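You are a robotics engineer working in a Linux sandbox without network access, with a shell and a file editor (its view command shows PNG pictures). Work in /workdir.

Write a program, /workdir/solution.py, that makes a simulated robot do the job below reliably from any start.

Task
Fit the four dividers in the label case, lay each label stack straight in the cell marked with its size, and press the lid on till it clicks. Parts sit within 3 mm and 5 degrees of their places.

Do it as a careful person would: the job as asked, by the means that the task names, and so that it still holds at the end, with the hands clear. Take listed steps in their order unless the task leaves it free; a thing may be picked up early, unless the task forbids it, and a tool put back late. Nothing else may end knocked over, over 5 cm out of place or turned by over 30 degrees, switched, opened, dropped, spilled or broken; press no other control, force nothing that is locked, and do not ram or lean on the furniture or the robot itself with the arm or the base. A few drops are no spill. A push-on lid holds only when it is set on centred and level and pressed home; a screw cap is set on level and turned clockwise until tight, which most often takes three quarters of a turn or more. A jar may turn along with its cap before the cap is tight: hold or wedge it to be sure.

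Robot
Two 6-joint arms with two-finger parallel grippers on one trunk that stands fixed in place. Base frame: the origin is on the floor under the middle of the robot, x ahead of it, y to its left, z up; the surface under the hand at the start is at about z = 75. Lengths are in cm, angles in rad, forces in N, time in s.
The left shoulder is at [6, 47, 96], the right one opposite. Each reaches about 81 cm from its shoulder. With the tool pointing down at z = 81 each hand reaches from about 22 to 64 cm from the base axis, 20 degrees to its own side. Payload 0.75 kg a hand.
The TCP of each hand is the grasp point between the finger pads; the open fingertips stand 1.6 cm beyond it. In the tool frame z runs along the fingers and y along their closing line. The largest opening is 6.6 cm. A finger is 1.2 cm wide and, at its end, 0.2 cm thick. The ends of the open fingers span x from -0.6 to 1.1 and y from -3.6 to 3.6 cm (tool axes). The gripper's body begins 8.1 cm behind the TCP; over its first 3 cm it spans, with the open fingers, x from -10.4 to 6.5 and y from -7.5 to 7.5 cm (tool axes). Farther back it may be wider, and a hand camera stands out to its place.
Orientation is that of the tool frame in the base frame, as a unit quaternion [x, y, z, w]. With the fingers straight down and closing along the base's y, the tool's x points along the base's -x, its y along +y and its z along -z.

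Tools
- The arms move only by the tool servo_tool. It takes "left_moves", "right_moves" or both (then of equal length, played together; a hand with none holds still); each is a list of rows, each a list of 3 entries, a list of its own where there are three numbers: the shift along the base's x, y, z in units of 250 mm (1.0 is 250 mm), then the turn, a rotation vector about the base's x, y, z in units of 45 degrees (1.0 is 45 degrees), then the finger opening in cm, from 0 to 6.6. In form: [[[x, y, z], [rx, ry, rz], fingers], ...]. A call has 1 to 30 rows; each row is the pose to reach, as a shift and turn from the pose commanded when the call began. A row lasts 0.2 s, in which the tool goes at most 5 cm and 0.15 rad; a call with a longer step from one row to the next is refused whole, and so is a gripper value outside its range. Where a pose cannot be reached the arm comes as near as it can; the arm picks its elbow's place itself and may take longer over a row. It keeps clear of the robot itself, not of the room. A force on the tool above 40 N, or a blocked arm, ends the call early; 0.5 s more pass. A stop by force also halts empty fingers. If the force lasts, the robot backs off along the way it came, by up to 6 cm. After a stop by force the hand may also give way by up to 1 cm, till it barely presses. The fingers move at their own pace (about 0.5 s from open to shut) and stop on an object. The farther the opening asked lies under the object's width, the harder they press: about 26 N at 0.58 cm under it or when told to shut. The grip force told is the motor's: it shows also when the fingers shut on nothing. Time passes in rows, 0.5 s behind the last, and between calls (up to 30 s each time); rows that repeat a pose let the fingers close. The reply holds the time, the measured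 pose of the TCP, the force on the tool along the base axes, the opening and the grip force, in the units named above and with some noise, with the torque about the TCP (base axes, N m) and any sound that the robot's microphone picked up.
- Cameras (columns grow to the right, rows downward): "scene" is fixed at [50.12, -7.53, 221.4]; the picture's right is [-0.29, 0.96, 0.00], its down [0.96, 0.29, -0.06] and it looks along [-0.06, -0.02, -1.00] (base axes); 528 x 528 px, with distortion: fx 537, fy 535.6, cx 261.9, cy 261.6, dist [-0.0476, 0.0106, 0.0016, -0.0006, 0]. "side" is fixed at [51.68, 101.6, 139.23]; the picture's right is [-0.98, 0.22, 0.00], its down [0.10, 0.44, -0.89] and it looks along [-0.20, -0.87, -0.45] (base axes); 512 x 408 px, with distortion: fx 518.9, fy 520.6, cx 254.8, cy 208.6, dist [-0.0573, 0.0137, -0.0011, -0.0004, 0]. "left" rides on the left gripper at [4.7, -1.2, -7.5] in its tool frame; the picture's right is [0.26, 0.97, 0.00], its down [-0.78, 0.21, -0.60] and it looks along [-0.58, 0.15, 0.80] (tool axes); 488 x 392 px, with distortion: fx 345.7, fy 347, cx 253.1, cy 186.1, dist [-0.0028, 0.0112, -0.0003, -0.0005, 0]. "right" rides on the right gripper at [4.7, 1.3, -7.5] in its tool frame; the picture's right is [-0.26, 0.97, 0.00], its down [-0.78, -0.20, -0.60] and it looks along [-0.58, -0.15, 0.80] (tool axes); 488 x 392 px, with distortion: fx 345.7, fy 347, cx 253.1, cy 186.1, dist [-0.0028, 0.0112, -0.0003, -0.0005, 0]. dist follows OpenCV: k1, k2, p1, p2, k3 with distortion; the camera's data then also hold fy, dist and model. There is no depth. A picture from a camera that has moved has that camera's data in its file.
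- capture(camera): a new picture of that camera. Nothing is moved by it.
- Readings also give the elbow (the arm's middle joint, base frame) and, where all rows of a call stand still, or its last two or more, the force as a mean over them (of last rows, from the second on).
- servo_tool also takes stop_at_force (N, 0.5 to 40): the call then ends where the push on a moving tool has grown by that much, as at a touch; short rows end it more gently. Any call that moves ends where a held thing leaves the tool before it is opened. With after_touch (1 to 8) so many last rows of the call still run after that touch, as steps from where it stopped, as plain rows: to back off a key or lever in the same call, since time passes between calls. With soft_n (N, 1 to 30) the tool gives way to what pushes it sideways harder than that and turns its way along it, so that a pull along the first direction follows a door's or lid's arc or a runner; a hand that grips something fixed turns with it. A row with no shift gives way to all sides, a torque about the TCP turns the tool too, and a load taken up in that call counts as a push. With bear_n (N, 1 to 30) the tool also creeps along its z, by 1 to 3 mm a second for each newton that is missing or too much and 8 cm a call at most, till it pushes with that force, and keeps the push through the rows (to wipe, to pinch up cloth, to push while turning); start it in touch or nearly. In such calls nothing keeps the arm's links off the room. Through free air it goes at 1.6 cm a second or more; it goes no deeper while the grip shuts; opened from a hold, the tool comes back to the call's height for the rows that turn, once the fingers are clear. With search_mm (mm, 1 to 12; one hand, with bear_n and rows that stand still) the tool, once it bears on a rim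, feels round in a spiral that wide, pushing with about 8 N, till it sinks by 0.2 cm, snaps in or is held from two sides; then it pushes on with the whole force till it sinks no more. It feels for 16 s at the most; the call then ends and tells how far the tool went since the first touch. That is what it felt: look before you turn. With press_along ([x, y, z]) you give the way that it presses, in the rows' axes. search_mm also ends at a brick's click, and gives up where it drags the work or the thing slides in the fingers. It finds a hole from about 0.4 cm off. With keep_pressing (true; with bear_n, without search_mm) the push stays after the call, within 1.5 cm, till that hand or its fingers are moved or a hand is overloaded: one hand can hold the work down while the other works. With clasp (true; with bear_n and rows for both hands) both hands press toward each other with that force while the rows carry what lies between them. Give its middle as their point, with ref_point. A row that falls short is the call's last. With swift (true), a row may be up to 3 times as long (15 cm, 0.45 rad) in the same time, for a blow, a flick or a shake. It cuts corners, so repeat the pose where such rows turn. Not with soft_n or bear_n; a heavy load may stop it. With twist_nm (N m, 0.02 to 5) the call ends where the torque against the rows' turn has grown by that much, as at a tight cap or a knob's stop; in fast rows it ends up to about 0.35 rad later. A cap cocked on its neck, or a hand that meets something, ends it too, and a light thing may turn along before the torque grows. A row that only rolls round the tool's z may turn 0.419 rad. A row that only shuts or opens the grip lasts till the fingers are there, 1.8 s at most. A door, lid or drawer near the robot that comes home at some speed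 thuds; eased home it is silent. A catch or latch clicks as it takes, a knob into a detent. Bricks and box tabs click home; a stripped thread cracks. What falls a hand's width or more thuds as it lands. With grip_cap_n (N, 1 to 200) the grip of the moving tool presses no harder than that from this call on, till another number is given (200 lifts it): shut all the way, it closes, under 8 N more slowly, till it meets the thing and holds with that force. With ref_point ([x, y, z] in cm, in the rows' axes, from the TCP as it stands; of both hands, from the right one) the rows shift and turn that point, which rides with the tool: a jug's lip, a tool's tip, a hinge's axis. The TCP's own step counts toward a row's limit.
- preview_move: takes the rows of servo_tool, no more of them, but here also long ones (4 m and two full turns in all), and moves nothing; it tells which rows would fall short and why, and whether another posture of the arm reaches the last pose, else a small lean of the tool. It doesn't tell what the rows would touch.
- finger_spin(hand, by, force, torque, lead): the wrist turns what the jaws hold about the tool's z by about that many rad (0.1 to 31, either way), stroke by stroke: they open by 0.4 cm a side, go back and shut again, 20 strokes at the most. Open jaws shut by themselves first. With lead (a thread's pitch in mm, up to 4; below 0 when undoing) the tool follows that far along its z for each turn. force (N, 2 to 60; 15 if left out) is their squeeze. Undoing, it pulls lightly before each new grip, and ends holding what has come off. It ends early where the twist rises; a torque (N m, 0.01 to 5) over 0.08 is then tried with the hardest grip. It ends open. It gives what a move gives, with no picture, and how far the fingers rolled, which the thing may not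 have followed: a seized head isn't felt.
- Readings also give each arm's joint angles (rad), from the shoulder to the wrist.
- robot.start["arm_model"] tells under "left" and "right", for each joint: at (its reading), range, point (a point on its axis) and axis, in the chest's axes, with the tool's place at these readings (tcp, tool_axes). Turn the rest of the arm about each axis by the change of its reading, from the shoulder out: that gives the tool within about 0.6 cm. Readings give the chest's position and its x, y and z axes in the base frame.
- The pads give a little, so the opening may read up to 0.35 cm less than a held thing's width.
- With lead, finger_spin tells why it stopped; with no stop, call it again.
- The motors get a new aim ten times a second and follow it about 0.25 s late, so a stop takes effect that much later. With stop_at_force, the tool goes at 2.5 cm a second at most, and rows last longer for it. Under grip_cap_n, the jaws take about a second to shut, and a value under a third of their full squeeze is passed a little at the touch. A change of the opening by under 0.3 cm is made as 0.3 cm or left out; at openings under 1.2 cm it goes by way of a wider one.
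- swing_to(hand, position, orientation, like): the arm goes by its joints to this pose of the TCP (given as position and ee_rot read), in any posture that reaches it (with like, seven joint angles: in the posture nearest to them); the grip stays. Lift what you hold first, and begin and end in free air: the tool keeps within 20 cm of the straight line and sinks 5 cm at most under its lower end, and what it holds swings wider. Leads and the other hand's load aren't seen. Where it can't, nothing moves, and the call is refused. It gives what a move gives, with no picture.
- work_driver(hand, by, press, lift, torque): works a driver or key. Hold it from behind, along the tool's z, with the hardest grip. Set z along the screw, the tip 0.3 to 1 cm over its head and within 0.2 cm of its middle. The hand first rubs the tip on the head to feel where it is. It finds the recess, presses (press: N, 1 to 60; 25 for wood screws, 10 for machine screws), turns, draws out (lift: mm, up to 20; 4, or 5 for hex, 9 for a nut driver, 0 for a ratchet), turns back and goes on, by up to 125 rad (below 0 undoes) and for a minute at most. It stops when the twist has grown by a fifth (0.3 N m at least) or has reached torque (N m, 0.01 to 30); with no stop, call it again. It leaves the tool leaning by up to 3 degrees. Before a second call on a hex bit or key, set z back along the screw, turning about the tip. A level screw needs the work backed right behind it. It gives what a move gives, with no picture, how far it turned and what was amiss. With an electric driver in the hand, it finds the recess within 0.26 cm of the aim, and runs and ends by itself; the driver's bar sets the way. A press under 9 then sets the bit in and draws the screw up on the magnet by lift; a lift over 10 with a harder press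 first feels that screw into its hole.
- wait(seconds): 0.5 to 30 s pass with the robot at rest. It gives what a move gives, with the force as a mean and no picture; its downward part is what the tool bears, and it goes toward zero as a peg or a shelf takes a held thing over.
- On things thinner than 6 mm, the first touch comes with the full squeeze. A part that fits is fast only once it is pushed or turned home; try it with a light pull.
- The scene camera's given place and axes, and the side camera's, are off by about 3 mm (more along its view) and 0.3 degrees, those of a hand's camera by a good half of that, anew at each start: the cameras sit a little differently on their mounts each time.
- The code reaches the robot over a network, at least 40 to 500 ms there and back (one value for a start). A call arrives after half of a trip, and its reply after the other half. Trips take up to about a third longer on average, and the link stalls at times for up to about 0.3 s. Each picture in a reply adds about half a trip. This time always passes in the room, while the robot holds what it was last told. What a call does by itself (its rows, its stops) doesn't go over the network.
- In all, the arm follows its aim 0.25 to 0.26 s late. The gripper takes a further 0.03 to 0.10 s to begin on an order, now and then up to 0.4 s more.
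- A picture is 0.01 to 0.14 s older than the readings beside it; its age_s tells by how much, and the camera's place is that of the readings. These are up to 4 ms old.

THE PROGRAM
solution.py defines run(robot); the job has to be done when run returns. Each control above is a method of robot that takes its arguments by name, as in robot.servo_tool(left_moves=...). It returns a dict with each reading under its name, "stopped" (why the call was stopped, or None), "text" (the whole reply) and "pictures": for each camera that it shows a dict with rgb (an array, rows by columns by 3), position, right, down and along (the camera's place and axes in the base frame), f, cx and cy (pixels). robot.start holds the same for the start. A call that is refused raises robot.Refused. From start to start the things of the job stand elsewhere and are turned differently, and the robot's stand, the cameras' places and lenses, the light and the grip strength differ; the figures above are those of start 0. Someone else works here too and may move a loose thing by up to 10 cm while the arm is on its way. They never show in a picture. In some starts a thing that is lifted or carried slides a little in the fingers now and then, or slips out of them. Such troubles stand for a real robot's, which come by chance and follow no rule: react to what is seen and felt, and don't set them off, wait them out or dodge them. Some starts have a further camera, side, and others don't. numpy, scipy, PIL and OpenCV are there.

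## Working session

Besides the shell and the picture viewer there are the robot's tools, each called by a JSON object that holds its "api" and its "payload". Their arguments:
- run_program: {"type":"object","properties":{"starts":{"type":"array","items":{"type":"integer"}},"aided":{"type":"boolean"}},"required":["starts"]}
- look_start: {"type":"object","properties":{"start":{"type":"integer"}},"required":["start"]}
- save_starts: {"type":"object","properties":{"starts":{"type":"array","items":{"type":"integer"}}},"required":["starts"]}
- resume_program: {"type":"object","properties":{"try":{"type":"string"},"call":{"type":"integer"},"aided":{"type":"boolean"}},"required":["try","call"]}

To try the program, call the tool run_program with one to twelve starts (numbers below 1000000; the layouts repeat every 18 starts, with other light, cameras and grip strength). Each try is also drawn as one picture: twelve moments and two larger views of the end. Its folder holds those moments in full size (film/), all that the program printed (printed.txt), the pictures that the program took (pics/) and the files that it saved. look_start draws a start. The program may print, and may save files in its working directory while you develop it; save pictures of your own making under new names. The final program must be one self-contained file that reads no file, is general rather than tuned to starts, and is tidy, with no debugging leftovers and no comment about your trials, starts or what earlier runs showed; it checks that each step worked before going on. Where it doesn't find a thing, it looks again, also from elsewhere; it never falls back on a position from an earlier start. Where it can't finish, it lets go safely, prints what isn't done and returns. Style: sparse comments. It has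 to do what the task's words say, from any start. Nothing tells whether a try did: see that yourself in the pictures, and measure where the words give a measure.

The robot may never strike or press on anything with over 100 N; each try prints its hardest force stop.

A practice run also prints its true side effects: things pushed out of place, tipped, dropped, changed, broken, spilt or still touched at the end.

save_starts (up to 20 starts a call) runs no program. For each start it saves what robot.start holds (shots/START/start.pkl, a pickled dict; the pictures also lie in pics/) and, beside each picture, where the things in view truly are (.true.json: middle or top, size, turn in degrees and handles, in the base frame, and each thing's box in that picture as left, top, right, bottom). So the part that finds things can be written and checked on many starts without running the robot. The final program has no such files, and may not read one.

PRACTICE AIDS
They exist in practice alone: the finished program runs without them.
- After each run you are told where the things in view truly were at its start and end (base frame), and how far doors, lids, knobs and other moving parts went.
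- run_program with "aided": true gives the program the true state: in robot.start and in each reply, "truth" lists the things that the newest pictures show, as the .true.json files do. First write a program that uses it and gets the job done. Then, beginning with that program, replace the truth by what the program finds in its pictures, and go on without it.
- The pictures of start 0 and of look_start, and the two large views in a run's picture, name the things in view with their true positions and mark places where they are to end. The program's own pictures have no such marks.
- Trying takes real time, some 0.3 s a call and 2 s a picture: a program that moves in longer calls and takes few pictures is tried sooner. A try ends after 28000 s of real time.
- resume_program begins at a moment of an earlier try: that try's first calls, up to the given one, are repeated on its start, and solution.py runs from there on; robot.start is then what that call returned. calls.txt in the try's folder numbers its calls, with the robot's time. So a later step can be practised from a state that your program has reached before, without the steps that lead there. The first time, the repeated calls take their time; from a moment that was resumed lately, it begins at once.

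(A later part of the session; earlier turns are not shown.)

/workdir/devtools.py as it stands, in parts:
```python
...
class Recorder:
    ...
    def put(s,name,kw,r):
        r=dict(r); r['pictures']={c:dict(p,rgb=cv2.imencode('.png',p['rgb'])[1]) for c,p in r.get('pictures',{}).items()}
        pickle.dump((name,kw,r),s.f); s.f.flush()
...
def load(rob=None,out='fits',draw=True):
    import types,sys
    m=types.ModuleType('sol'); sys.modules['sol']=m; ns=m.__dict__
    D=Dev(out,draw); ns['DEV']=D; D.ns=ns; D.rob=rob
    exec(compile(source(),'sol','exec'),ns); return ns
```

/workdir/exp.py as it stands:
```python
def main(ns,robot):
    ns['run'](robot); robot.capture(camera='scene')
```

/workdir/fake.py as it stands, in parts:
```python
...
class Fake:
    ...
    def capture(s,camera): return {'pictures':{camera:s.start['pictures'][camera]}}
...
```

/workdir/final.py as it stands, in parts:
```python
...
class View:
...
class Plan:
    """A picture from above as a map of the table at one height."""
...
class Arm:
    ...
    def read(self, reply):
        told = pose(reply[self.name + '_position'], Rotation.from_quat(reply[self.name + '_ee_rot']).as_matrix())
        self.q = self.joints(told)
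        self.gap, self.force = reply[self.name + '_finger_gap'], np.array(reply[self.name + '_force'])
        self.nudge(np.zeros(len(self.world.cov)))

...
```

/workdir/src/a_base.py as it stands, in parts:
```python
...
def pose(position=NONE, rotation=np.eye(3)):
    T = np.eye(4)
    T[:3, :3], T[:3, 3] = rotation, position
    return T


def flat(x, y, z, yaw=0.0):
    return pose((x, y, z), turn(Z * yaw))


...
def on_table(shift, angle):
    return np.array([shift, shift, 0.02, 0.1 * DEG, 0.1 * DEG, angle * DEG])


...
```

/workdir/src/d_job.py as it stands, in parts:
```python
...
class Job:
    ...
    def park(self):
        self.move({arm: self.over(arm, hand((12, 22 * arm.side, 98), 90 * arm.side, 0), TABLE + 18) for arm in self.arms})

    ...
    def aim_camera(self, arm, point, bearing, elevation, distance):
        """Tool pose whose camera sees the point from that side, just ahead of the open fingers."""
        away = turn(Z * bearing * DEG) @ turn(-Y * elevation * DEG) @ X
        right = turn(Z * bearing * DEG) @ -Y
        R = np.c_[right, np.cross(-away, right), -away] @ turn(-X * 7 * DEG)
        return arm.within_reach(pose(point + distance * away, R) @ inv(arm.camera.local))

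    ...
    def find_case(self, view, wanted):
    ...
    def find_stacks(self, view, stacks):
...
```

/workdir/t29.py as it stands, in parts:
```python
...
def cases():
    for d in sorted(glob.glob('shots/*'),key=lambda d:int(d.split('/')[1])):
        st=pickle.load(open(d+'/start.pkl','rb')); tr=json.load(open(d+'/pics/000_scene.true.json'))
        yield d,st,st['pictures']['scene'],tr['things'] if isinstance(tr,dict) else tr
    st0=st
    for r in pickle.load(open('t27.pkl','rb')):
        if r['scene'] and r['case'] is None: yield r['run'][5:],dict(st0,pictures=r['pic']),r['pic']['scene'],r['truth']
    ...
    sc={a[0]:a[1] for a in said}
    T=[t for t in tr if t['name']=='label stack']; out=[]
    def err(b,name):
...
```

```bash
cd /workdir && export OMP_NUM_THREADS=1 && cat > t30.py <<'EOF'
import sys; sys.argv=[sys.argv[0]]+['none']+sys.argv[1:]
want=sys.argv[2:]; sys.argv=sys.argv[:2]
exec(open('t29.py').read())
ims=[]
for d,st,pic,tr in cases():
    if not any(d.endswith(s) for s in want): continue
    job=Job(types.SimpleNamespace(start=st)); DEV.say=lambda *a:0
    view=View(pic,job.scene); B=[job.case]+job.todo
    job.find_case(view,B); f=job.find_stacks(view,job.stacks)
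    plan=Plan(view,77.5); c=np.mean([t['centre'][:2] for t in tr if t['name']=='label stack'],0)
    z=2; im=cv2.resize(plan.rgb.astype(np.uint8)[:,:,::-1],None,fx=z,fy=z,interpolation=cv2.INTER_CUBIC)
    P=lambda xy:tuple(int(v) for v in ((np.array(xy)-plan.ORIGIN)*4*z)[::-1])
    for s in f: cv2.putText(im,s.name,P(s.pose[:2,3]+[3,-1.5]),0,.4,(0,255,255),1); cv2.circle(im,P(s.pose[:2,3]),2,(0,0,255),-1)
    im=cv2.copyMakeBorder(im,400,400,400,400,0); u,v=P(c); im=im[v+400-190:v+400+190,u+400-300:u+400+200].copy(); cv2.putText(im,d[-8:],(3,15),0,.5,(0,255,0),1); ims.append(im)
while len(ims)%3: ims.append(0*ims[0])
cv2.imwrite('v_st.png',np.vstack([np.hstack(ims[i:i+3]) for i in range(0,len(ims),3)]))
EOF
python t30.py shots/1 2002 2014 2025 2038 start262 shots/3 2017 2037
```

```text
(no output)
```

View /workdir/v_st.png

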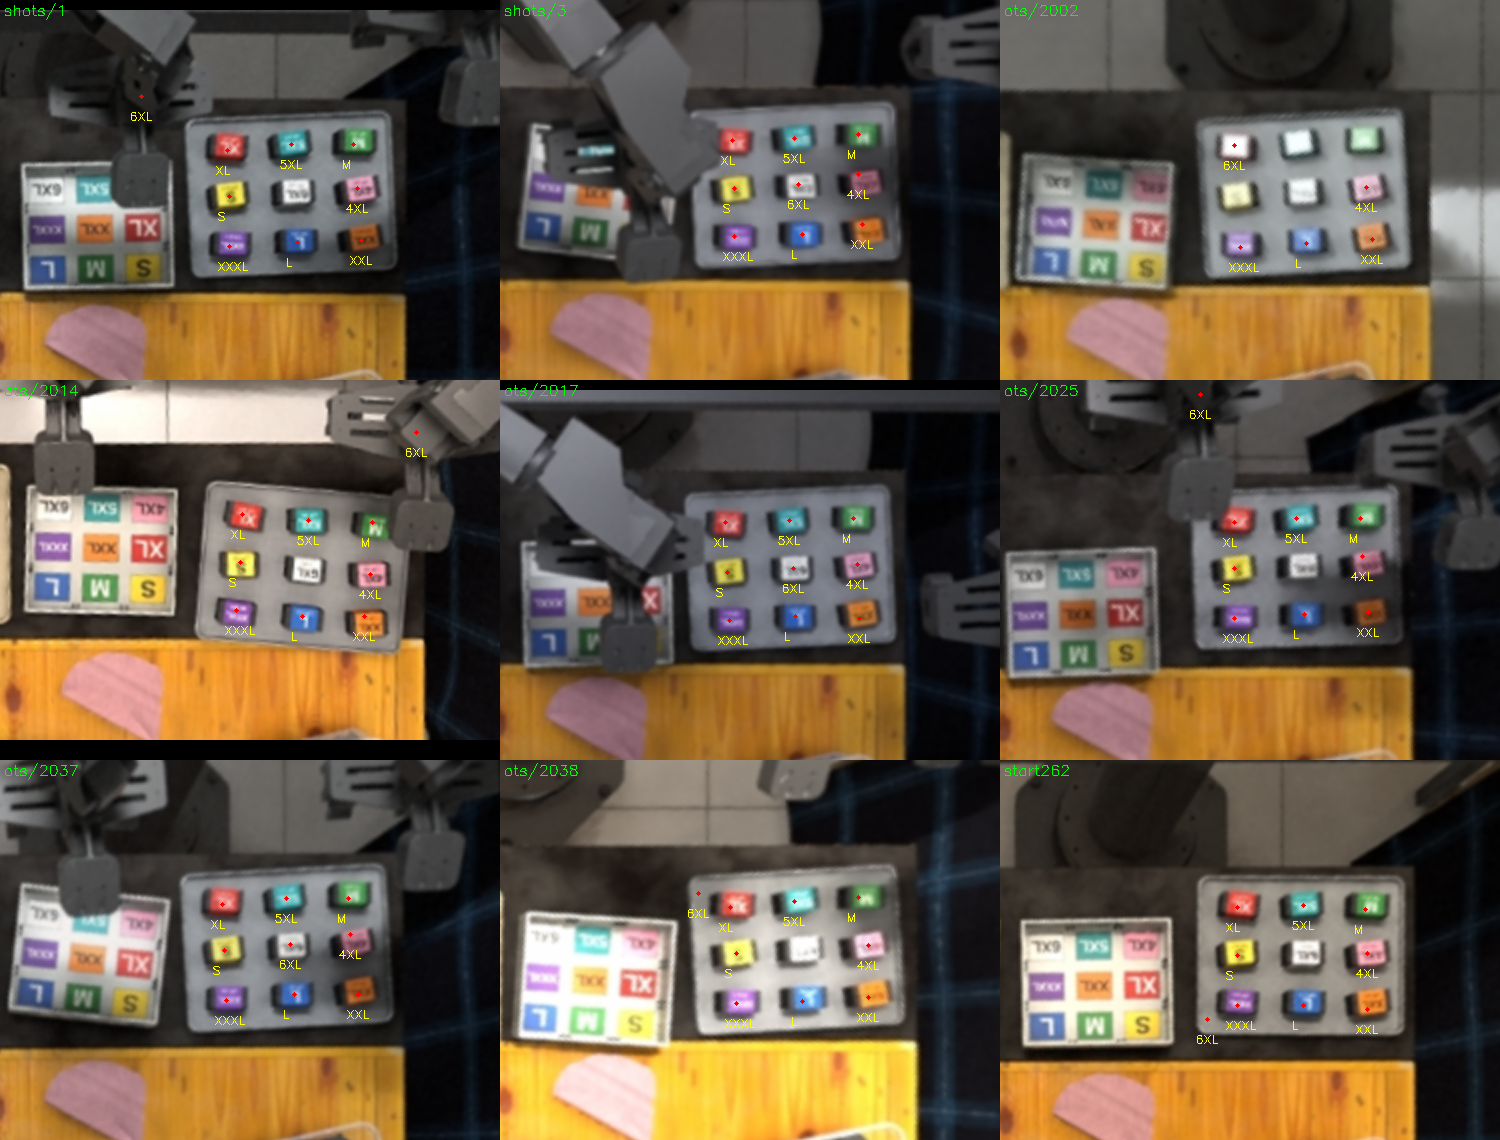

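```bash
cd /workdir && cat > exp_ov.py <<'EOF'
import numpy as np, pickle
def main(ns,robot):
    job=ns['Job'](robot); job.park()
    view=ns['View'](robot.capture(camera='scene')['pictures']['scene'],job.scene); out=[]
    def keep(view,tag):
        tr=robot.last.get('truth'); tr=tr.get('things') if isinstance(tr,dict) else tr
        out.append(dict(tag=tag,pic=robot.last['pictures'],cam=view.camera.pose.copy(),mask=view.mask,truth=tr))
    keep(view,'scene'); tr=out[0]['truth']
    c=np.mean([t['centre'] for t in tr if t['name']=='label stack'],0)
    for el,d in ((80,36),(62,34),(88,40)):
        job.go(job.left,job.aim_camera(job.left,c,90,el,d)); keep(job.view(job.left),f'tray{el}')
    for name in ('label case','case lid','long divider'):
        c=np.array([t['centre'] for t in tr if t['name']==name][-1]); job.park()
        arm=job.left if c[1]>0 else job.right
        job.go(arm,job.aim_camera(arm,c,90*arm.side,80,36)); keep(job.view(arm),name)
    pickle.dump(out,open('ov.pkl','wb'))
EOF
cp exp_ov.py exp.py
```

```text
(no output)
```

{"api": "run_program", "payload": {"starts": [1181,2002,2038,2010,2039,2000,2014,2037], "aided": true}}

```text
start 1181: the program ran to its end; ended at 71 s after 25 calls; force stops 0; side effects: none; picture: runs/023_start1181/film.png
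truly, at the start (base frame, cm): label case middle [50.0, -11.8, 76.5], turned -96.0 degrees; long divider middle [49.4, -28.3, 76.4], turned 1.0 degrees; short divider middle [49.5, -31.8, 76.4], turned 1.0 degrees; long divider middle [49.6, -35.3, 76.4], turned 1.0 degrees; short divider middle [49.6, -38.8, 76.4], turned 1.0 degrees; label stack middle [49.5, 5.7, 76.5], turned -89.0 degrees; label stack middle [44.4, 22.4, 76.5], turned -97.0 degrees; label stack middle [56.1, 13.7, 76.5], turned -95.0 degrees; label stack middle [43.4, 6.2, 76.5], turned -100.0 degrees; label stack middle [56.6, 21.8, 76.5], turned -87.0 degrees; label stack middle [55.5, 5.4, 76.5], turned -97.0 degrees; label stack middle [50.5, 22.0, 76.5], turned -87.0 degrees; label stack middle [43.9, 14.1, 76.5], turned -89.0 degrees; label stack middle [50.0, 13.9, 76.5], turned -94.0 degrees; case lid middle [49.9, -52.4, 77.0], turned -89.0 degrees; label stack tray middle [50.0, 13.9, 75.6], turned -94.0 degrees
truly, at the end (base frame, cm): label case middle [50.0, -11.8, 76.5], turned -96.0 degrees; long divider middle [49.4, -28.3, 76.4], turned 1.0 degrees; short divider middle [49.5, -31.8, 76.4], turned 1.0 degrees; long divider middle [49.6, -35.3, 76.4], turned 1.0 degrees; short divider middle [49.6, -38.8, 76.4], turned 1.0 degrees; label stack middle [49.5, 5.7, 76.5], turned -89.0 degrees; label stack middle [44.4, 22.4, 76.5], turned -97.0 degrees; label stack middle [56.1, 13.7, 76.5], turned -95.0 degrees; label stack middle [43.4, 6.2, 76.5], turned -100.0 degrees; label stack middle [56.6, 21.8, 76.5], turned -87.0 degrees; label stack middle [55.5, 5.4, 76.5], turned -97.0 degrees; label stack middle [50.5, 22.0, 76.5], turned -87.0 degrees; label stack middle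 [43.9, 14.1, 76.5], turned -89.0 degrees; label stack middle [50.0, 13.9, 76.5], turned -94.0 degrees; case lid middle [49.9, -52.4, 77.0], turned -89.0 degrees; divider tray middle [49.7, -44.1, 75.6], turned -89.0 degrees

start 2002: the program ran to its end; ended at 77 s after 25 calls; force stops 0; side effects: none; picture: runs/023_start2002/film.png
truly, at the start (base frame, cm): label case middle [52.3, -11.8, 76.5], turned -94.0 degrees; long divider middle [50.7, -26.8, 76.4], turned -1.0 degrees; short divider middle [50.7, -30.3, 76.4], turned -1.0 degrees; long divider middle [50.6, -33.8, 76.4], turned -1.0 degrees; short divider middle [50.6, -37.3, 76.4], turned -1.0 degrees; label stack middle [48.9, 5.8, 76.5], turned -82.0 degrees; label stack middle [41.9, 21.7, 76.5], turned -90.0 degrees; label stack middle [54.6, 14.5, 76.5], turned -88.0 degrees; label stack middle [42.8, 5.6, 76.5], turned -93.0 degrees; label stack middle [54.1, 22.6, 76.5], turned -80.0 degrees; label stack middle [55.0, 6.2, 76.5], turned -90.0 degrees; label stack middle [48.0, 22.1, 76.5], turned -80.0 degrees; label stack middle [42.4, 13.5, 76.5], turned -82.0 degrees; label stack middle [48.5, 14.0, 76.5], turned -87.0 degrees; case lid middle [50.4, -50.9, 77.0], turned -91.0 degrees; label stack tray middle [48.5, 14.0, 75.6], turned -87.0 degrees
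truly, at the end (base frame, cm): label case middle [52.3, -11.8, 76.5], turned -94.0 degrees; long divider middle [50.7, -26.8, 76.4], turned -1.0 degrees; short divider middle [50.7, -30.3, 76.4], turned -1.0 degrees; long divider middle [50.6, -33.8, 76.4], turned -1.0 degrees; short divider middle [50.6, -37.3, 76.4], turned -1.0 degrees; label stack middle [48.9, 5.8, 76.5], turned -82.0 degrees; label stack middle [41.9, 21.7, 76.5], turned -90.0 degrees; label stack middle [54.6, 14.5, 76.5], turned -88.0 degrees; label stack middle [42.8, 5.6, 76.5], turned -93.0 degrees; label stack middle [54.1, 22.6, 76.5], turned -80.0 degrees; label stack middle [55.0, 6.2, 76.5], turned -90.0 degrees; label stack middle [48.0, 22.1, 76.5], turned -80.0 degrees; label stack middle [42.4, 13.5, 76.5], turned -82.0 degrees; label stack middle [48.5, 14.0, 76.5], turned -87.0 degrees; case lid middle [50.4, -50.9, 77.0], turned -91.0 degrees; divider tray middle [50.5, -42.6, 75.6], turned -91.0 degrees

start 2038: the program ran to its end; ended at 68 s after 24 calls; force stops 0; side effects: none; picture: runs/023_start2038/film.png
truly, at the start (base frame, cm): label case middle [52.3, -11.9, 76.5], turned -94.0 degrees; long divider middle [50.7, -26.8, 76.4], turned -1.0 degrees; short divider middle [50.7, -30.3, 76.4], turned -1.0 degrees; long divider middle [50.6, -33.8, 76.4], turned -1.0 degrees; short divider middle [50.6, -37.3, 76.4], turned -1.0 degrees; label stack middle [48.9, 5.8, 76.5], turned -82.0 degrees; label stack middle [41.9, 21.7, 76.5], turned -90.0 degrees; label stack middle [54.6, 14.5, 76.5], turned -88.0 degrees; label stack middle [42.8, 5.6, 76.5], turned -93.0 degrees; label stack middle [54.1, 22.6, 76.5], turned -80.0 degrees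; label stack middle [55.0, 6.2, 76.5], turned -90.0 degrees; label stack middle [48.0, 22.1, 76.5], turned -80.0 degrees; label stack middle [42.4, 13.5, 76.5], turned -82.0 degrees; label stack middle [48.5, 14.0, 76.5], turned -87.0 degrees; case lid middle [50.4, -50.9, 77.0], turned -91.0 degrees; label stack tray middle [48.5, 14.0, 75.6], turned -87.0 degrees
truly, at the end (base frame, cm): label case middle [52.3, -11.9, 76.5], turned -94.0 degrees; long divider middle [50.7, -26.8, 76.4], turned -1.0 degrees; short divider middle [50.7, -30.3, 76.4], turned -1.0 degrees; long divider middle [50.6, -33.8, 76.4], turned -1.0 degrees; short divider middle [50.6, -37.3, 76.4], turned -1.0 degrees; label stack middle [48.9, 5.8, 76.5], turned -82.0 degrees; label stack middle [41.9, 21.7, 76.5], turned -90.0 degrees; label stack middle [54.6, 14.5, 76.5], turned -88.0 degrees; label stack middle [42.8, 5.6, 76.5], turned -93.0 degrees; label stack middle [54.1, 22.6, 76.5], turned -80.0 degrees; label stack middle [55.0, 6.2, 76.5], turned -90.0 degrees; label stack middle [48.0, 22.1, 76.5], turned -80.0 degrees; label stack middle [42.4, 13.5, 76.5], turned -82.0 degrees; label stack middle [48.5, 14.0, 76.5], turned -87.0 degrees; case lid middle [50.4, -50.9, 77.0], turned -91.0 degrees; divider tray middle [50.5, -42.6, 75.6], turned -91.0 degrees

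start 2010: the program ran to its end; ended at 68 s after 24 calls; force stops 0; side effects: none; picture: runs/023_start2010/film.png
truly, at the start (base frame, cm): label case middle [41.6, -11.7, 76.5], turned -88.0 degrees; long divider middle [39.5, -27.2, 76.4], turned 1.0 degrees; short divider middle [39.6, -30.7, 76.4], turned 1.0 degrees; long divider middle [39.6, -34.2, 76.4], turned 1.0 degrees; short divider middle [39.6, -37.7, 76.4], turned 1.0 degrees; label stack middle [40.4, 4.9, 76.5], turned -85.0 degrees; label stack middle [34.1, 21.1, 76.5], turned -92.0 degrees; label stack middle [46.4, 13.3, 76.5], turned -91.0 degrees; label stack middle [34.3, 5.0, 76.5], turned -96.0 degrees; label stack middle [46.3, 21.5, 76.5], turned -82.0 degrees; label stack middle [46.5, 5.0, 76.5], turned -93.0 degrees; label stack middle [40.2, 21.2, 76.5], turned -83.0 degrees; label stack middle [34.2, 12.9, 76.5], turned -85.0 degrees; label stack middle [40.3, 13.1, 76.5], turned -89.0 degrees; case lid middle [39.8, -51.3, 77.0], turned -89.0 degrees; label stack tray middle [40.3, 13.1, 75.6], turned -89.0 degrees
truly, at the end (base frame, cm): label case middle [41.6, -11.7, 76.5], turned -88.0 degrees; long divider middle [39.5, -27.2, 76.4], turned 1.0 degrees; short divider middle [39.6, -30.7, 76.4], turned 1.0 degrees; long divider middle [39.6, -34.2, 76.4], turned 1.0 degrees; short divider middle [39.6, -37.7, 76.4], turned 1.0 degrees; label stack middle [40.4, 4.9, 76.5], turned -85.0 degrees; label stack middle [34.1, 21.1, 76.5], turned -92.0 degrees; label stack middle [46.4, 13.3, 76.5], turned -91.0 degrees; label stack middle [34.3, 5.0, 76.5], turned -96.0 degrees; label stack middle [46.3, 21.5, 76.5], turned -82.0 degrees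; label stack middle [46.5, 5.0, 76.5], turned -93.0 degrees; label stack middle [40.2, 21.2, 76.5], turned -83.0 degrees; label stack middle [34.2, 12.9, 76.5], turned -85.0 degrees; label stack middle [40.3, 13.1, 76.5], turned -89.0 degrees; case lid middle [39.8, -51.3, 77.0], turned -89.0 degrees; divider tray middle [39.7, -43.0, 75.6], turned -89.0 degrees

start 2039: the program ran to its end; ended at 77 s after 24 calls; force stops 0; side effects: none; picture: runs/023_start2039/film.png
truly, at the start (base frame, cm): label case middle [50.5, -6.0, 76.5], turned -90.0 degrees; long divider middle [51.2, -20.6, 76.4], turned -1.0 degrees; short divider middle [51.2, -24.1, 76.4], turned -1.0 degrees; long divider middle [51.1, -27.6, 76.4], turned -1.0 degrees; short divider middle [51.1, -31.1, 76.4], turned -1.0 degrees; label stack middle [50.3, 10.4, 76.5], turned -88.0 degrees; label stack middle [44.8, 27.0, 76.5], turned -95.0 degrees; label stack middle [56.7, 18.6, 76.5], turned -94.0 degrees; label stack middle [44.2, 10.8, 76.5], turned -98.0 degrees; label stack middle [57.0, 26.7, 76.5], turned -85.0 degrees; label stack middle [56.4, 10.3, 76.5], turned -96.0 degrees; label stack middle [50.9, 26.8, 76.5], turned -85.0 degrees; label stack middle [44.5, 18.7, 76.5], turned -87.0 degrees; label stack middle [50.6, 18.7, 76.5], turned -92.0 degrees; case lid middle [50.9, -44.7, 77.0], turned -91.0 degrees; label stack tray middle [50.6, 18.7, 75.6], turned -92.0 degrees
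truly, at the end (base frame, cm): label case middle [50.5, -6.0, 76.5], turned -90.0 degrees; long divider middle [51.2, -20.6, 76.4], turned -1.0 degrees; short divider middle [51.2, -24.1, 76.4], turned -1.0 degrees; long divider middle [51.1, -27.6, 76.4], turned -1.0 degrees; short divider middle [51.1, -31.1, 76.4], turned -1.0 degrees; label stack middle [50.3, 10.4, 76.5], turned -88.0 degrees; label stack middle [44.8, 27.0, 76.5], turned -95.0 degrees; label stack middle [56.7, 18.6, 76.5], turned -94.0 degrees; label stack middle [44.2, 10.8, 76.5], turned -98.0 degrees; label stack middle [57.0, 26.7, 76.5], turned -85.0 degrees; label stack middle [56.4, 10.3, 76.5], turned -96.0 degrees; label stack middle [50.9, 26.8, 76.5], turned -85.0 degrees; label stack middle [44.5, 18.7, 76.5], turned -87.0 degrees; label stack middle [50.6, 18.7, 76.5], turned -92.0 degrees; case lid middle [50.9, -44.7, 77.0], turned -91.0 degrees; divider tray middle [51.0, -36.4, 75.6], turned -91.0 degrees

start 2000: the program ran to its end; ended at 68 s after 24 calls; force stops 0; side effects: none; picture: runs/023_start2000/film.png
truly, at the start (base frame, cm): label case middle [36.3, -11.4, 76.5], turned -91.0 degrees; long divider middle [33.3, -27.2, 76.4], turned 4.0 degrees; short divider middle [33.6, -30.7, 76.4], turned 4.0 degrees; long divider middle [33.9, -34.2, 76.4], turned 4.0 degrees; short divider middle [34.1, -37.7, 76.4], turned 4.0 degrees; label stack middle [34.9, 5.5, 76.5], turned -88.0 degrees; label stack middle [29.5, 22.0, 76.5], turned -95.0 degrees; label stack middle [41.4, 13.6, 76.5], turned -94.0 degrees; label stack middle [28.8, 5.9, 76.5], turned -99.0 degrees; label stack middle [41.7, 21.7, 76.5], turned -85.0 degrees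; label stack middle [41.0, 5.3, 76.5], turned -96.0 degrees; label stack middle [35.6, 21.8, 76.5], turned -86.0 degrees; label stack middle [29.2, 13.8, 76.5], turned -88.0 degrees; label stack middle [35.3, 13.7, 76.5], turned -93.0 degrees; case lid middle [35.2, -51.3, 77.0], turned -86.0 degrees; label stack tray middle [35.3, 13.7, 75.6], turned -92.0 degrees
truly, at the end (base frame, cm): label case middle [36.3, -11.4, 76.5], turned -91.0 degrees; long divider middle [33.3, -27.2, 76.4], turned 4.0 degrees; short divider middle [33.6, -30.7, 76.4], turned 4.0 degrees; long divider middle [33.9, -34.2, 76.4], turned 4.0 degrees; short divider middle [34.1, -37.7, 76.4], turned 4.0 degrees; label stack middle [34.9, 5.5, 76.5], turned -88.0 degrees; label stack middle [29.5, 22.0, 76.5], turned -95.0 degrees; label stack middle [41.4, 13.6, 76.5], turned -94.0 degrees; label stack middle [28.8, 5.9, 76.5], turned -99.0 degrees; label stack middle [41.7, 21.7, 76.5], turned -85.0 degrees; label stack middle [41.0, 5.3, 76.5], turned -96.0 degrees; label stack middle [35.6, 21.8, 76.5], turned -86.0 degrees; label stack middle [29.2, 13.8, 76.5], turned -88.0 degrees; label stack middle [35.3, 13.7, 76.5], turned -93.0 degrees; case lid middle [35.2, -51.3, 77.0], turned -86.0 degrees; divider tray middle [34.6, -43.0, 75.6], turned -86.0 degrees

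start 2014: the program ran to its end; ended at 75 s after 24 calls; force stops 0; side effects: none; picture: runs/023_start2014/film.png
truly, at the start (base frame, cm): label case middle [53.3, -11.3, 76.5], turned -91.0 degrees; long divider middle [52.7, -26.2, 76.4], turned 0.0 degrees; short divider middle [52.7, -29.7, 76.4], turned 0.0 degrees; long divider middle [52.7, -33.2, 76.4], turned 0.0 degrees; short divider middle [52.7, -36.7, 76.4], turned 0.0 degrees; label stack middle [55.1, 6.1, 76.5], turned -90.0 degrees; label stack middle [50.4, 22.9, 76.5], turned -98.0 degrees; label stack middle [61.9, 14.0, 76.5], turned -96.0 degrees; label stack middle [49.0, 6.8, 76.5], turned -101.0 degrees; label stack middle [62.5, 22.0, 76.5], turned -88.0 degrees; label stack middle [61.2, 5.7, 76.5], turned -98.0 degrees; label stack middle [56.4, 22.4, 76.5], turned -88.0 degrees; label stack middle [49.7, 14.6, 76.5], turned -90.0 degrees; label stack middle [55.8, 14.3, 76.5], turned -95.0 degrees; case lid middle [52.7, -50.3, 77.0], turned -90.0 degrees; label stack tray middle [55.8, 14.3, 75.6], turned -95.0 degrees
truly, at the end (base frame, cm): label case middle [53.3, -11.3, 76.5], turned -91.0 degrees; long divider middle [52.7, -26.2, 76.4], turned 0.0 degrees; short divider middle [52.7, -29.7, 76.4], turned 0.0 degrees; long divider middle [52.7, -33.2, 76.4], turned 0.0 degrees; short divider middle [52.7, -36.7, 76.4], turned 0.0 degrees; label stack middle [55.1, 6.1, 76.5], turned -90.0 degrees; label stack middle [50.4, 22.9, 76.5], turned -98.0 degrees; label stack middle [61.9, 14.0, 76.5], turned -96.0 degrees; label stack middle [49.0, 6.8, 76.5], turned -101.0 degrees; label stack middle [62.5, 22.0, 76.5], turned -88.0 degrees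; label stack middle [61.2, 5.7, 76.5], turned -98.0 degrees; label stack middle [56.4, 22.4, 76.5], turned -88.0 degrees; label stack middle [49.7, 14.6, 76.5], turned -90.0 degrees; label stack middle [55.8, 14.3, 76.5], turned -95.0 degrees; case lid middle [52.7, -50.3, 77.0], turned -90.0 degrees; divider tray middle [52.7, -42.0, 75.6], turned -90.0 degrees

start 2037: the program ran to its end; ended at 69 s after 24 calls; force stops 0; side effects: none; picture: runs/023_start2037/film.png
truly, at the start (base frame, cm): label case middle [43.6, -15.9, 76.5], turned -96.0 degrees; long divider middle [43.8, -32.1, 76.4], turned 0.0 degrees; short divider middle [43.8, -35.6, 76.4], turned 0.0 degrees; long divider middle [43.8, -39.1, 76.4], turned 0.0 degrees; short divider middle [43.8, -42.6, 76.4], turned 0.0 degrees; label stack middle [42.9, 1.3, 76.5], turned -83.0 degrees; label stack middle [36.0, 17.3, 76.5], turned -90.0 degrees; label stack middle [48.6, 10.0, 76.5], turned -89.0 degrees; label stack middle [36.8, 1.2, 76.5], turned -94.0 degrees; label stack middle [48.2, 18.1, 76.5], turned -80.0 degrees; label stack middle [49.0, 1.7, 76.5], turned -91.0 degrees; label stack middle [42.1, 17.6, 76.5], turned -81.0 degrees; label stack middle [36.4, 9.1, 76.5], turned -82.0 degrees; label stack middle [42.5, 9.6, 76.5], turned -87.0 degrees; case lid middle [43.8, -56.2, 77.0], turned -90.0 degrees; label stack tray middle [42.5, 9.5, 75.6], turned -87.0 degrees
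truly, at the end (base frame, cm): label case middle [43.6, -15.9, 76.5], turned -96.0 degrees; long divider middle [43.8, -32.1, 76.4], turned 0.0 degrees; short divider middle [43.8, -35.6, 76.4], turned 0.0 degrees; long divider middle [43.8, -39.1, 76.4], turned 0.0 degrees; short divider middle [43.8, -42.6, 76.4], turned 0.0 degrees; label stack middle [42.9, 1.3, 76.5], turned -83.0 degrees; label stack middle [36.0, 17.3, 76.5], turned -90.0 degrees; label stack middle [48.6, 10.0, 76.5], turned -89.0 degrees; label stack middle [36.8, 1.2, 76.5], turned -94.0 degrees; label stack middle [48.2, 18.1, 76.5], turned -80.0 degrees; label stack middle [49.0, 1.7, 76.5], turned -91.0 degrees; label stack middle [42.1, 17.6, 76.5], turned -81.0 degrees; label stack middle [36.4, 9.1, 76.5], turned -82.0 degrees; label stack middle [42.5, 9.6, 76.5], turned -87.0 degrees; case lid middle [43.8, -56.2, 77.0], turned -90.0 degrees; divider tray middle [43.8, -47.9, 75.6], turned -90.0 degrees
```

```bash
cd /workdir && export OMP_NUM_THREADS=1 && cat > t31.py <<'EOF'
import devtools,pickle,numpy as np,types,cv2,sys,glob,json,io,contextlib
ns=devtools.load(None,'/tmp/fits',draw=False); globals().update({k:v for k,v in ns.items() if not k.startswith('__')})
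ORDER='S M L XL XXL XXXL 4XL 5XL 6XL'.split(); st=pickle.load(open('shots/0/start.pkl','rb')); ims=[]
for d in sorted(glob.glob('runs/023_*')):
    R=pickle.load(open(d+'/ov.pkl','rb')); tr=R[0]['truth']; T=[t for t in tr if t['name']=='label stack']; K=[t for t in tr if t['name']=='label case'][0]
    for r in R:
        job=Job(types.SimpleNamespace(start=st)); said=[]; DEV.say=lambda *a:said.append(a)
        view=View(list(r['pic'].values())[0],types.SimpleNamespace(pose=r['cam'])); view.mask=r['mask']; B=[job.case]+job.todo
        def err(b,name):
            c=[t for t in tr if t['name']==name]
            return min([np.linalg.norm(np.array(t['centre'][:2])-b.pose[:2,3]) for t in c]) if c and b.local is not None else -1
        if r['tag'].startswith(('tray','scene')):
            job.case.put(flat(*K['centre'][:2],75,np.radians(K['yaw']+90)),on_table(1,1)); f=job.find_stacks(view,job.stacks); sc={a[0]:a[1] for a in said}; out=[]
            E={s:np.array(T[ORDER.index(s.name)]['centre'][:2])-s.pose[:2,3] for s in job.stacks if s.name in sc}; m=np.median(list(E.values()),0)
            for s in sorted(job.stacks,key=lambda s:ORDER.index(s.name)):
                if s not in E: out.append(s.name+':----'); continue
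                e=np.linalg.norm(E[s]-m); out.append(f"{s.name}:{sc[s.name]:.2f}"+'?'*(s not in f)+(f"!{e:.1f}" if e>1.2 else ''))
            print(d[-4:],r['tag'],m,' '.join(out),flush=True)
            if r['tag']!='scene': ims.append(cv2.resize(view.rgb.astype(np.uint8)[:,:,::-1],None,fx=.66,fy=.66,interpolation=cv2.INTER_AREA))
        elif len(sys.argv)>1:
            fn,b={'label case':(job.find_case,job.case),'case lid':(job.find_lid,job.lid),'long divider':(job.find_dividers,job.dividers[0])}[r['tag']]
            fn(view,B); print('      ',r['tag'],'%.2f/%.1f'%(said[0][1],err(b,r['tag'])))
cv2.imwrite('v_st.png',np.vstack([np.hstack(ims[i:i+6]) for i in range(0,len(ims),6)]))
EOF
python t31.py all
```

```text
1181 scene [-0.4 -0.1] S:---- M:0.30 L:0.52 XL:---- XXL:0.78 XXXL:0.23 4XL:0.58 5XL:0.27 6XL:0.74
1181 tray80 [ 0.5  -0.52] S:0.21 M:0.33 L:0.52 XL:---- XXL:0.54!1.4 XXXL:0.49 4XL:0.50 5XL:0.16 6XL:0.64
1181 tray62 [ 0.45 -0.3 ] S:0.60 M:---- L:0.62 XL:0.37 XXL:0.57 XXXL:0.42 4XL:0.57 5XL:0.20 6XL:0.55
1181 tray88 [ 0.75 -0.5 ] S:0.74 M:0.43 L:0.43 XL:0.26 XXL:0.64 XXXL:0.56 4XL:0.59 5XL:0.45 6XL:0.73
       label case 0.63/2.8
       case lid 0.87/2.2
       long divider 0.69/2.2
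2000 scene [ 0.2  -0.45] S:0.81 M:0.55 L:0.72 XL:0.77 XXL:0.70 XXXL:0.61 4XL:0.58 5XL:0.75 6XL:0.65
2000 tray80 [ 0.15 -0.7 ] S:0.56 M:0.32 L:0.75 XL:---- XXL:0.56!1.2 XXXL:0.57 4XL:0.63 5XL:---- 6XL:0.60
2000 tray62 [ 0.47 -0.95] S:0.59 M:---- L:0.59 XL:0.44 XXL:0.56 XXXL:0.43 4XL:0.53 5XL:0.25 6XL:0.56
2000 tray88 [ 0.  -0.8] S:0.70 M:0.36 L:0.78 XL:---- XXL:0.53 XXXL:0.63 4XL:0.59 5XL:0.20 6XL:0.67
       label case 0.72/1.8
       case lid 0.87/1.6
       long divider 0.66/2.1
2002 scene [-0.4  -0.25] S:---- M:---- L:0.33 XL:---- XXL:0.53 XXXL:0.28 4XL:0.67 5XL:---- 6XL:0.81
2002 tray80 [ 1.75 -0.25] S:0.30!12.4 M:0.35 L:0.76 XL:0.23 XXL:0.59 XXXL:0.57 4XL:0.54 5XL:0.21 6XL:0.62
2002 tray62 [1.15 0.53] S:0.64 M:---- L:0.60 XL:0.51 XXL:0.62 XXXL:0.43 4XL:0.56 5XL:0.24 6XL:0.56!10.4
2002 tray88 [ 2.   -0.25] S:0.76 M:0.48 L:0.58 XL:0.48 XXL:0.75 XXXL:0.57 4XL:0.50 5XL:0.56 6XL:0.70
       label case 0.68/1.0
       case lid 0.86/1.2
       long divider 0.65/0.8
2010 scene [0.15 0.35] S:0.47 M:0.39 L:0.71 XL:0.25 XXL:0.67 XXXL:0.54 4XL:0.54 5XL:0.57 6XL:0.53
2010 tray80 [0.75 2.2 ] S:0.41 M:0.34 L:0.75 XL:---- XXL:0.66 XXXL:0.53 4XL:0.58 5XL:---- 6XL:0.55
2010 tray62 [-0.28  3.1 ] S:0.61 M:---- L:0.59 XL:0.48!1.4 XXL:0.60 XXXL:0.41 4XL:0.53 5XL:0.24 6XL:0.55!11.1
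2010 tray88 [0.8  2.22] S:0.59 M:0.40 L:0.72 XL:---- XXL:0.60 XXXL:0.58 4XL:0.59 5XL:0.29 6XL:0.47
       label case 0.71/2.3
       case lid 0.85/3.0
       long divider 0.68/2.7
2014 scene [ 0.3  -0.55] S:0.67 M:0.46 L:0.74 XL:0.57 XXL:0.66 XXXL:0.70 4XL:0.70 5XL:0.76 6XL:0.56
2014 tray80 [1.22 0.35] S:0.33!24.1 M:0.50 L:---- XL:0.32!1.3 XXL:0.59 XXXL:0.32 4XL:0.49 5XL:0.47 6XL:0.64
2014 tray62 [0.77 1.38] S:0.33 M:---- L:0.59 XL:0.39!1.7 XXL:0.74 XXXL:0.42 4XL:0.54 5XL:0.25 6XL:0.44
2014 tray88 [1.55 0.37] S:0.36 M:0.55 L:---- XL:0.40 XXL:0.37!6.1 XXXL:0.20 4XL:0.45 5XL:0.72 6XL:0.53
       label case 0.73/1.1
       case lid 0.88/1.2
       long divider 0.69/1.2
2037 scene [0.25 1.45] S:0.37 M:0.39 L:0.64 XL:0.53 XXL:0.75 XXXL:0.56 4XL:0.53 5XL:0.61 6XL:0.61
2037 tray80 [0.4  0.22] S:0.41 M:0.28 L:0.75 XL:0.19 XXL:0.66 XXXL:0.55 4XL:0.63 5XL:---- 6XL:0.63
2037 tray62 [0.38 0.53] S:0.37 M:---- L:0.58 XL:0.33 XXL:0.75 XXXL:0.43 4XL:0.39 5XL:0.20 6XL:0.53!10.4
2037 tray88 [0.75 0.35] S:0.39 M:0.37 L:0.63 XL:0.23 XXL:0.53 XXXL:0.57 4XL:0.67 5XL:0.31 6XL:0.68
       label case 0.75/2.9
       case lid 0.86/2.7
       long divider 0.69/2.8
2038 scene [-0.1  0.2] S:0.58!18.0 M:0.21 L:0.55 XL:0.22 XXL:0.17!17.3 XXXL:0.44 4XL:0.17 5XL:0.37 6XL:0.49!14.5
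2038 tray80 [ 1.5  -0.25] S:0.27!12.2 M:0.33 L:0.77 XL:0.24 XXL:0.55 XXXL:0.55 4XL:0.64 5XL:0.20 6XL:0.64
2038 tray62 [1.15 0.53] S:0.38 M:---- L:0.64 XL:0.41!1.6 XXL:0.81 XXXL:0.44 4XL:0.55 5XL:0.23 6XL:0.51!10.4
2038 tray88 [ 1.9 -0.3] S:0.43 M:0.45 L:0.59 XL:0.33 XXL:0.74 XXXL:0.58 4XL:0.71 5XL:0.53 6XL:0.67!17.2
       label case 0.61/1.0
       case lid 0.87/1.4
       long divider 0.64/1.0
2039 scene [-0.35 -0.3 ] S:0.58 M:0.42 L:0.81 XL:0.22 XXL:0.69 XXXL:0.62 4XL:0.63 5XL:0.48 6XL:0.73
2039 tray80 [ 0.55 -0.55] S:0.62 M:0.33 L:0.69 XL:0.15 XXL:0.55 XXXL:0.57 4XL:0.66 5XL:0.16 6XL:0.67
2039 tray62 [ 0.53 -0.2 ] S:0.60 M:---- L:0.61 XL:0.40 XXL:0.58 XXXL:0.44 4XL:0.53 5XL:0.23 6XL:0.51
2039 tray88 [ 0.85 -0.3 ] S:0.77 M:0.46 L:0.43 XL:0.31 XXL:0.62 XXXL:0.50 4XL:0.53 5XL:0.55 6XL:0.63
       label case 0.66/3.0
       case lid 0.87/2.5
       long divider 0.60/3.3
```

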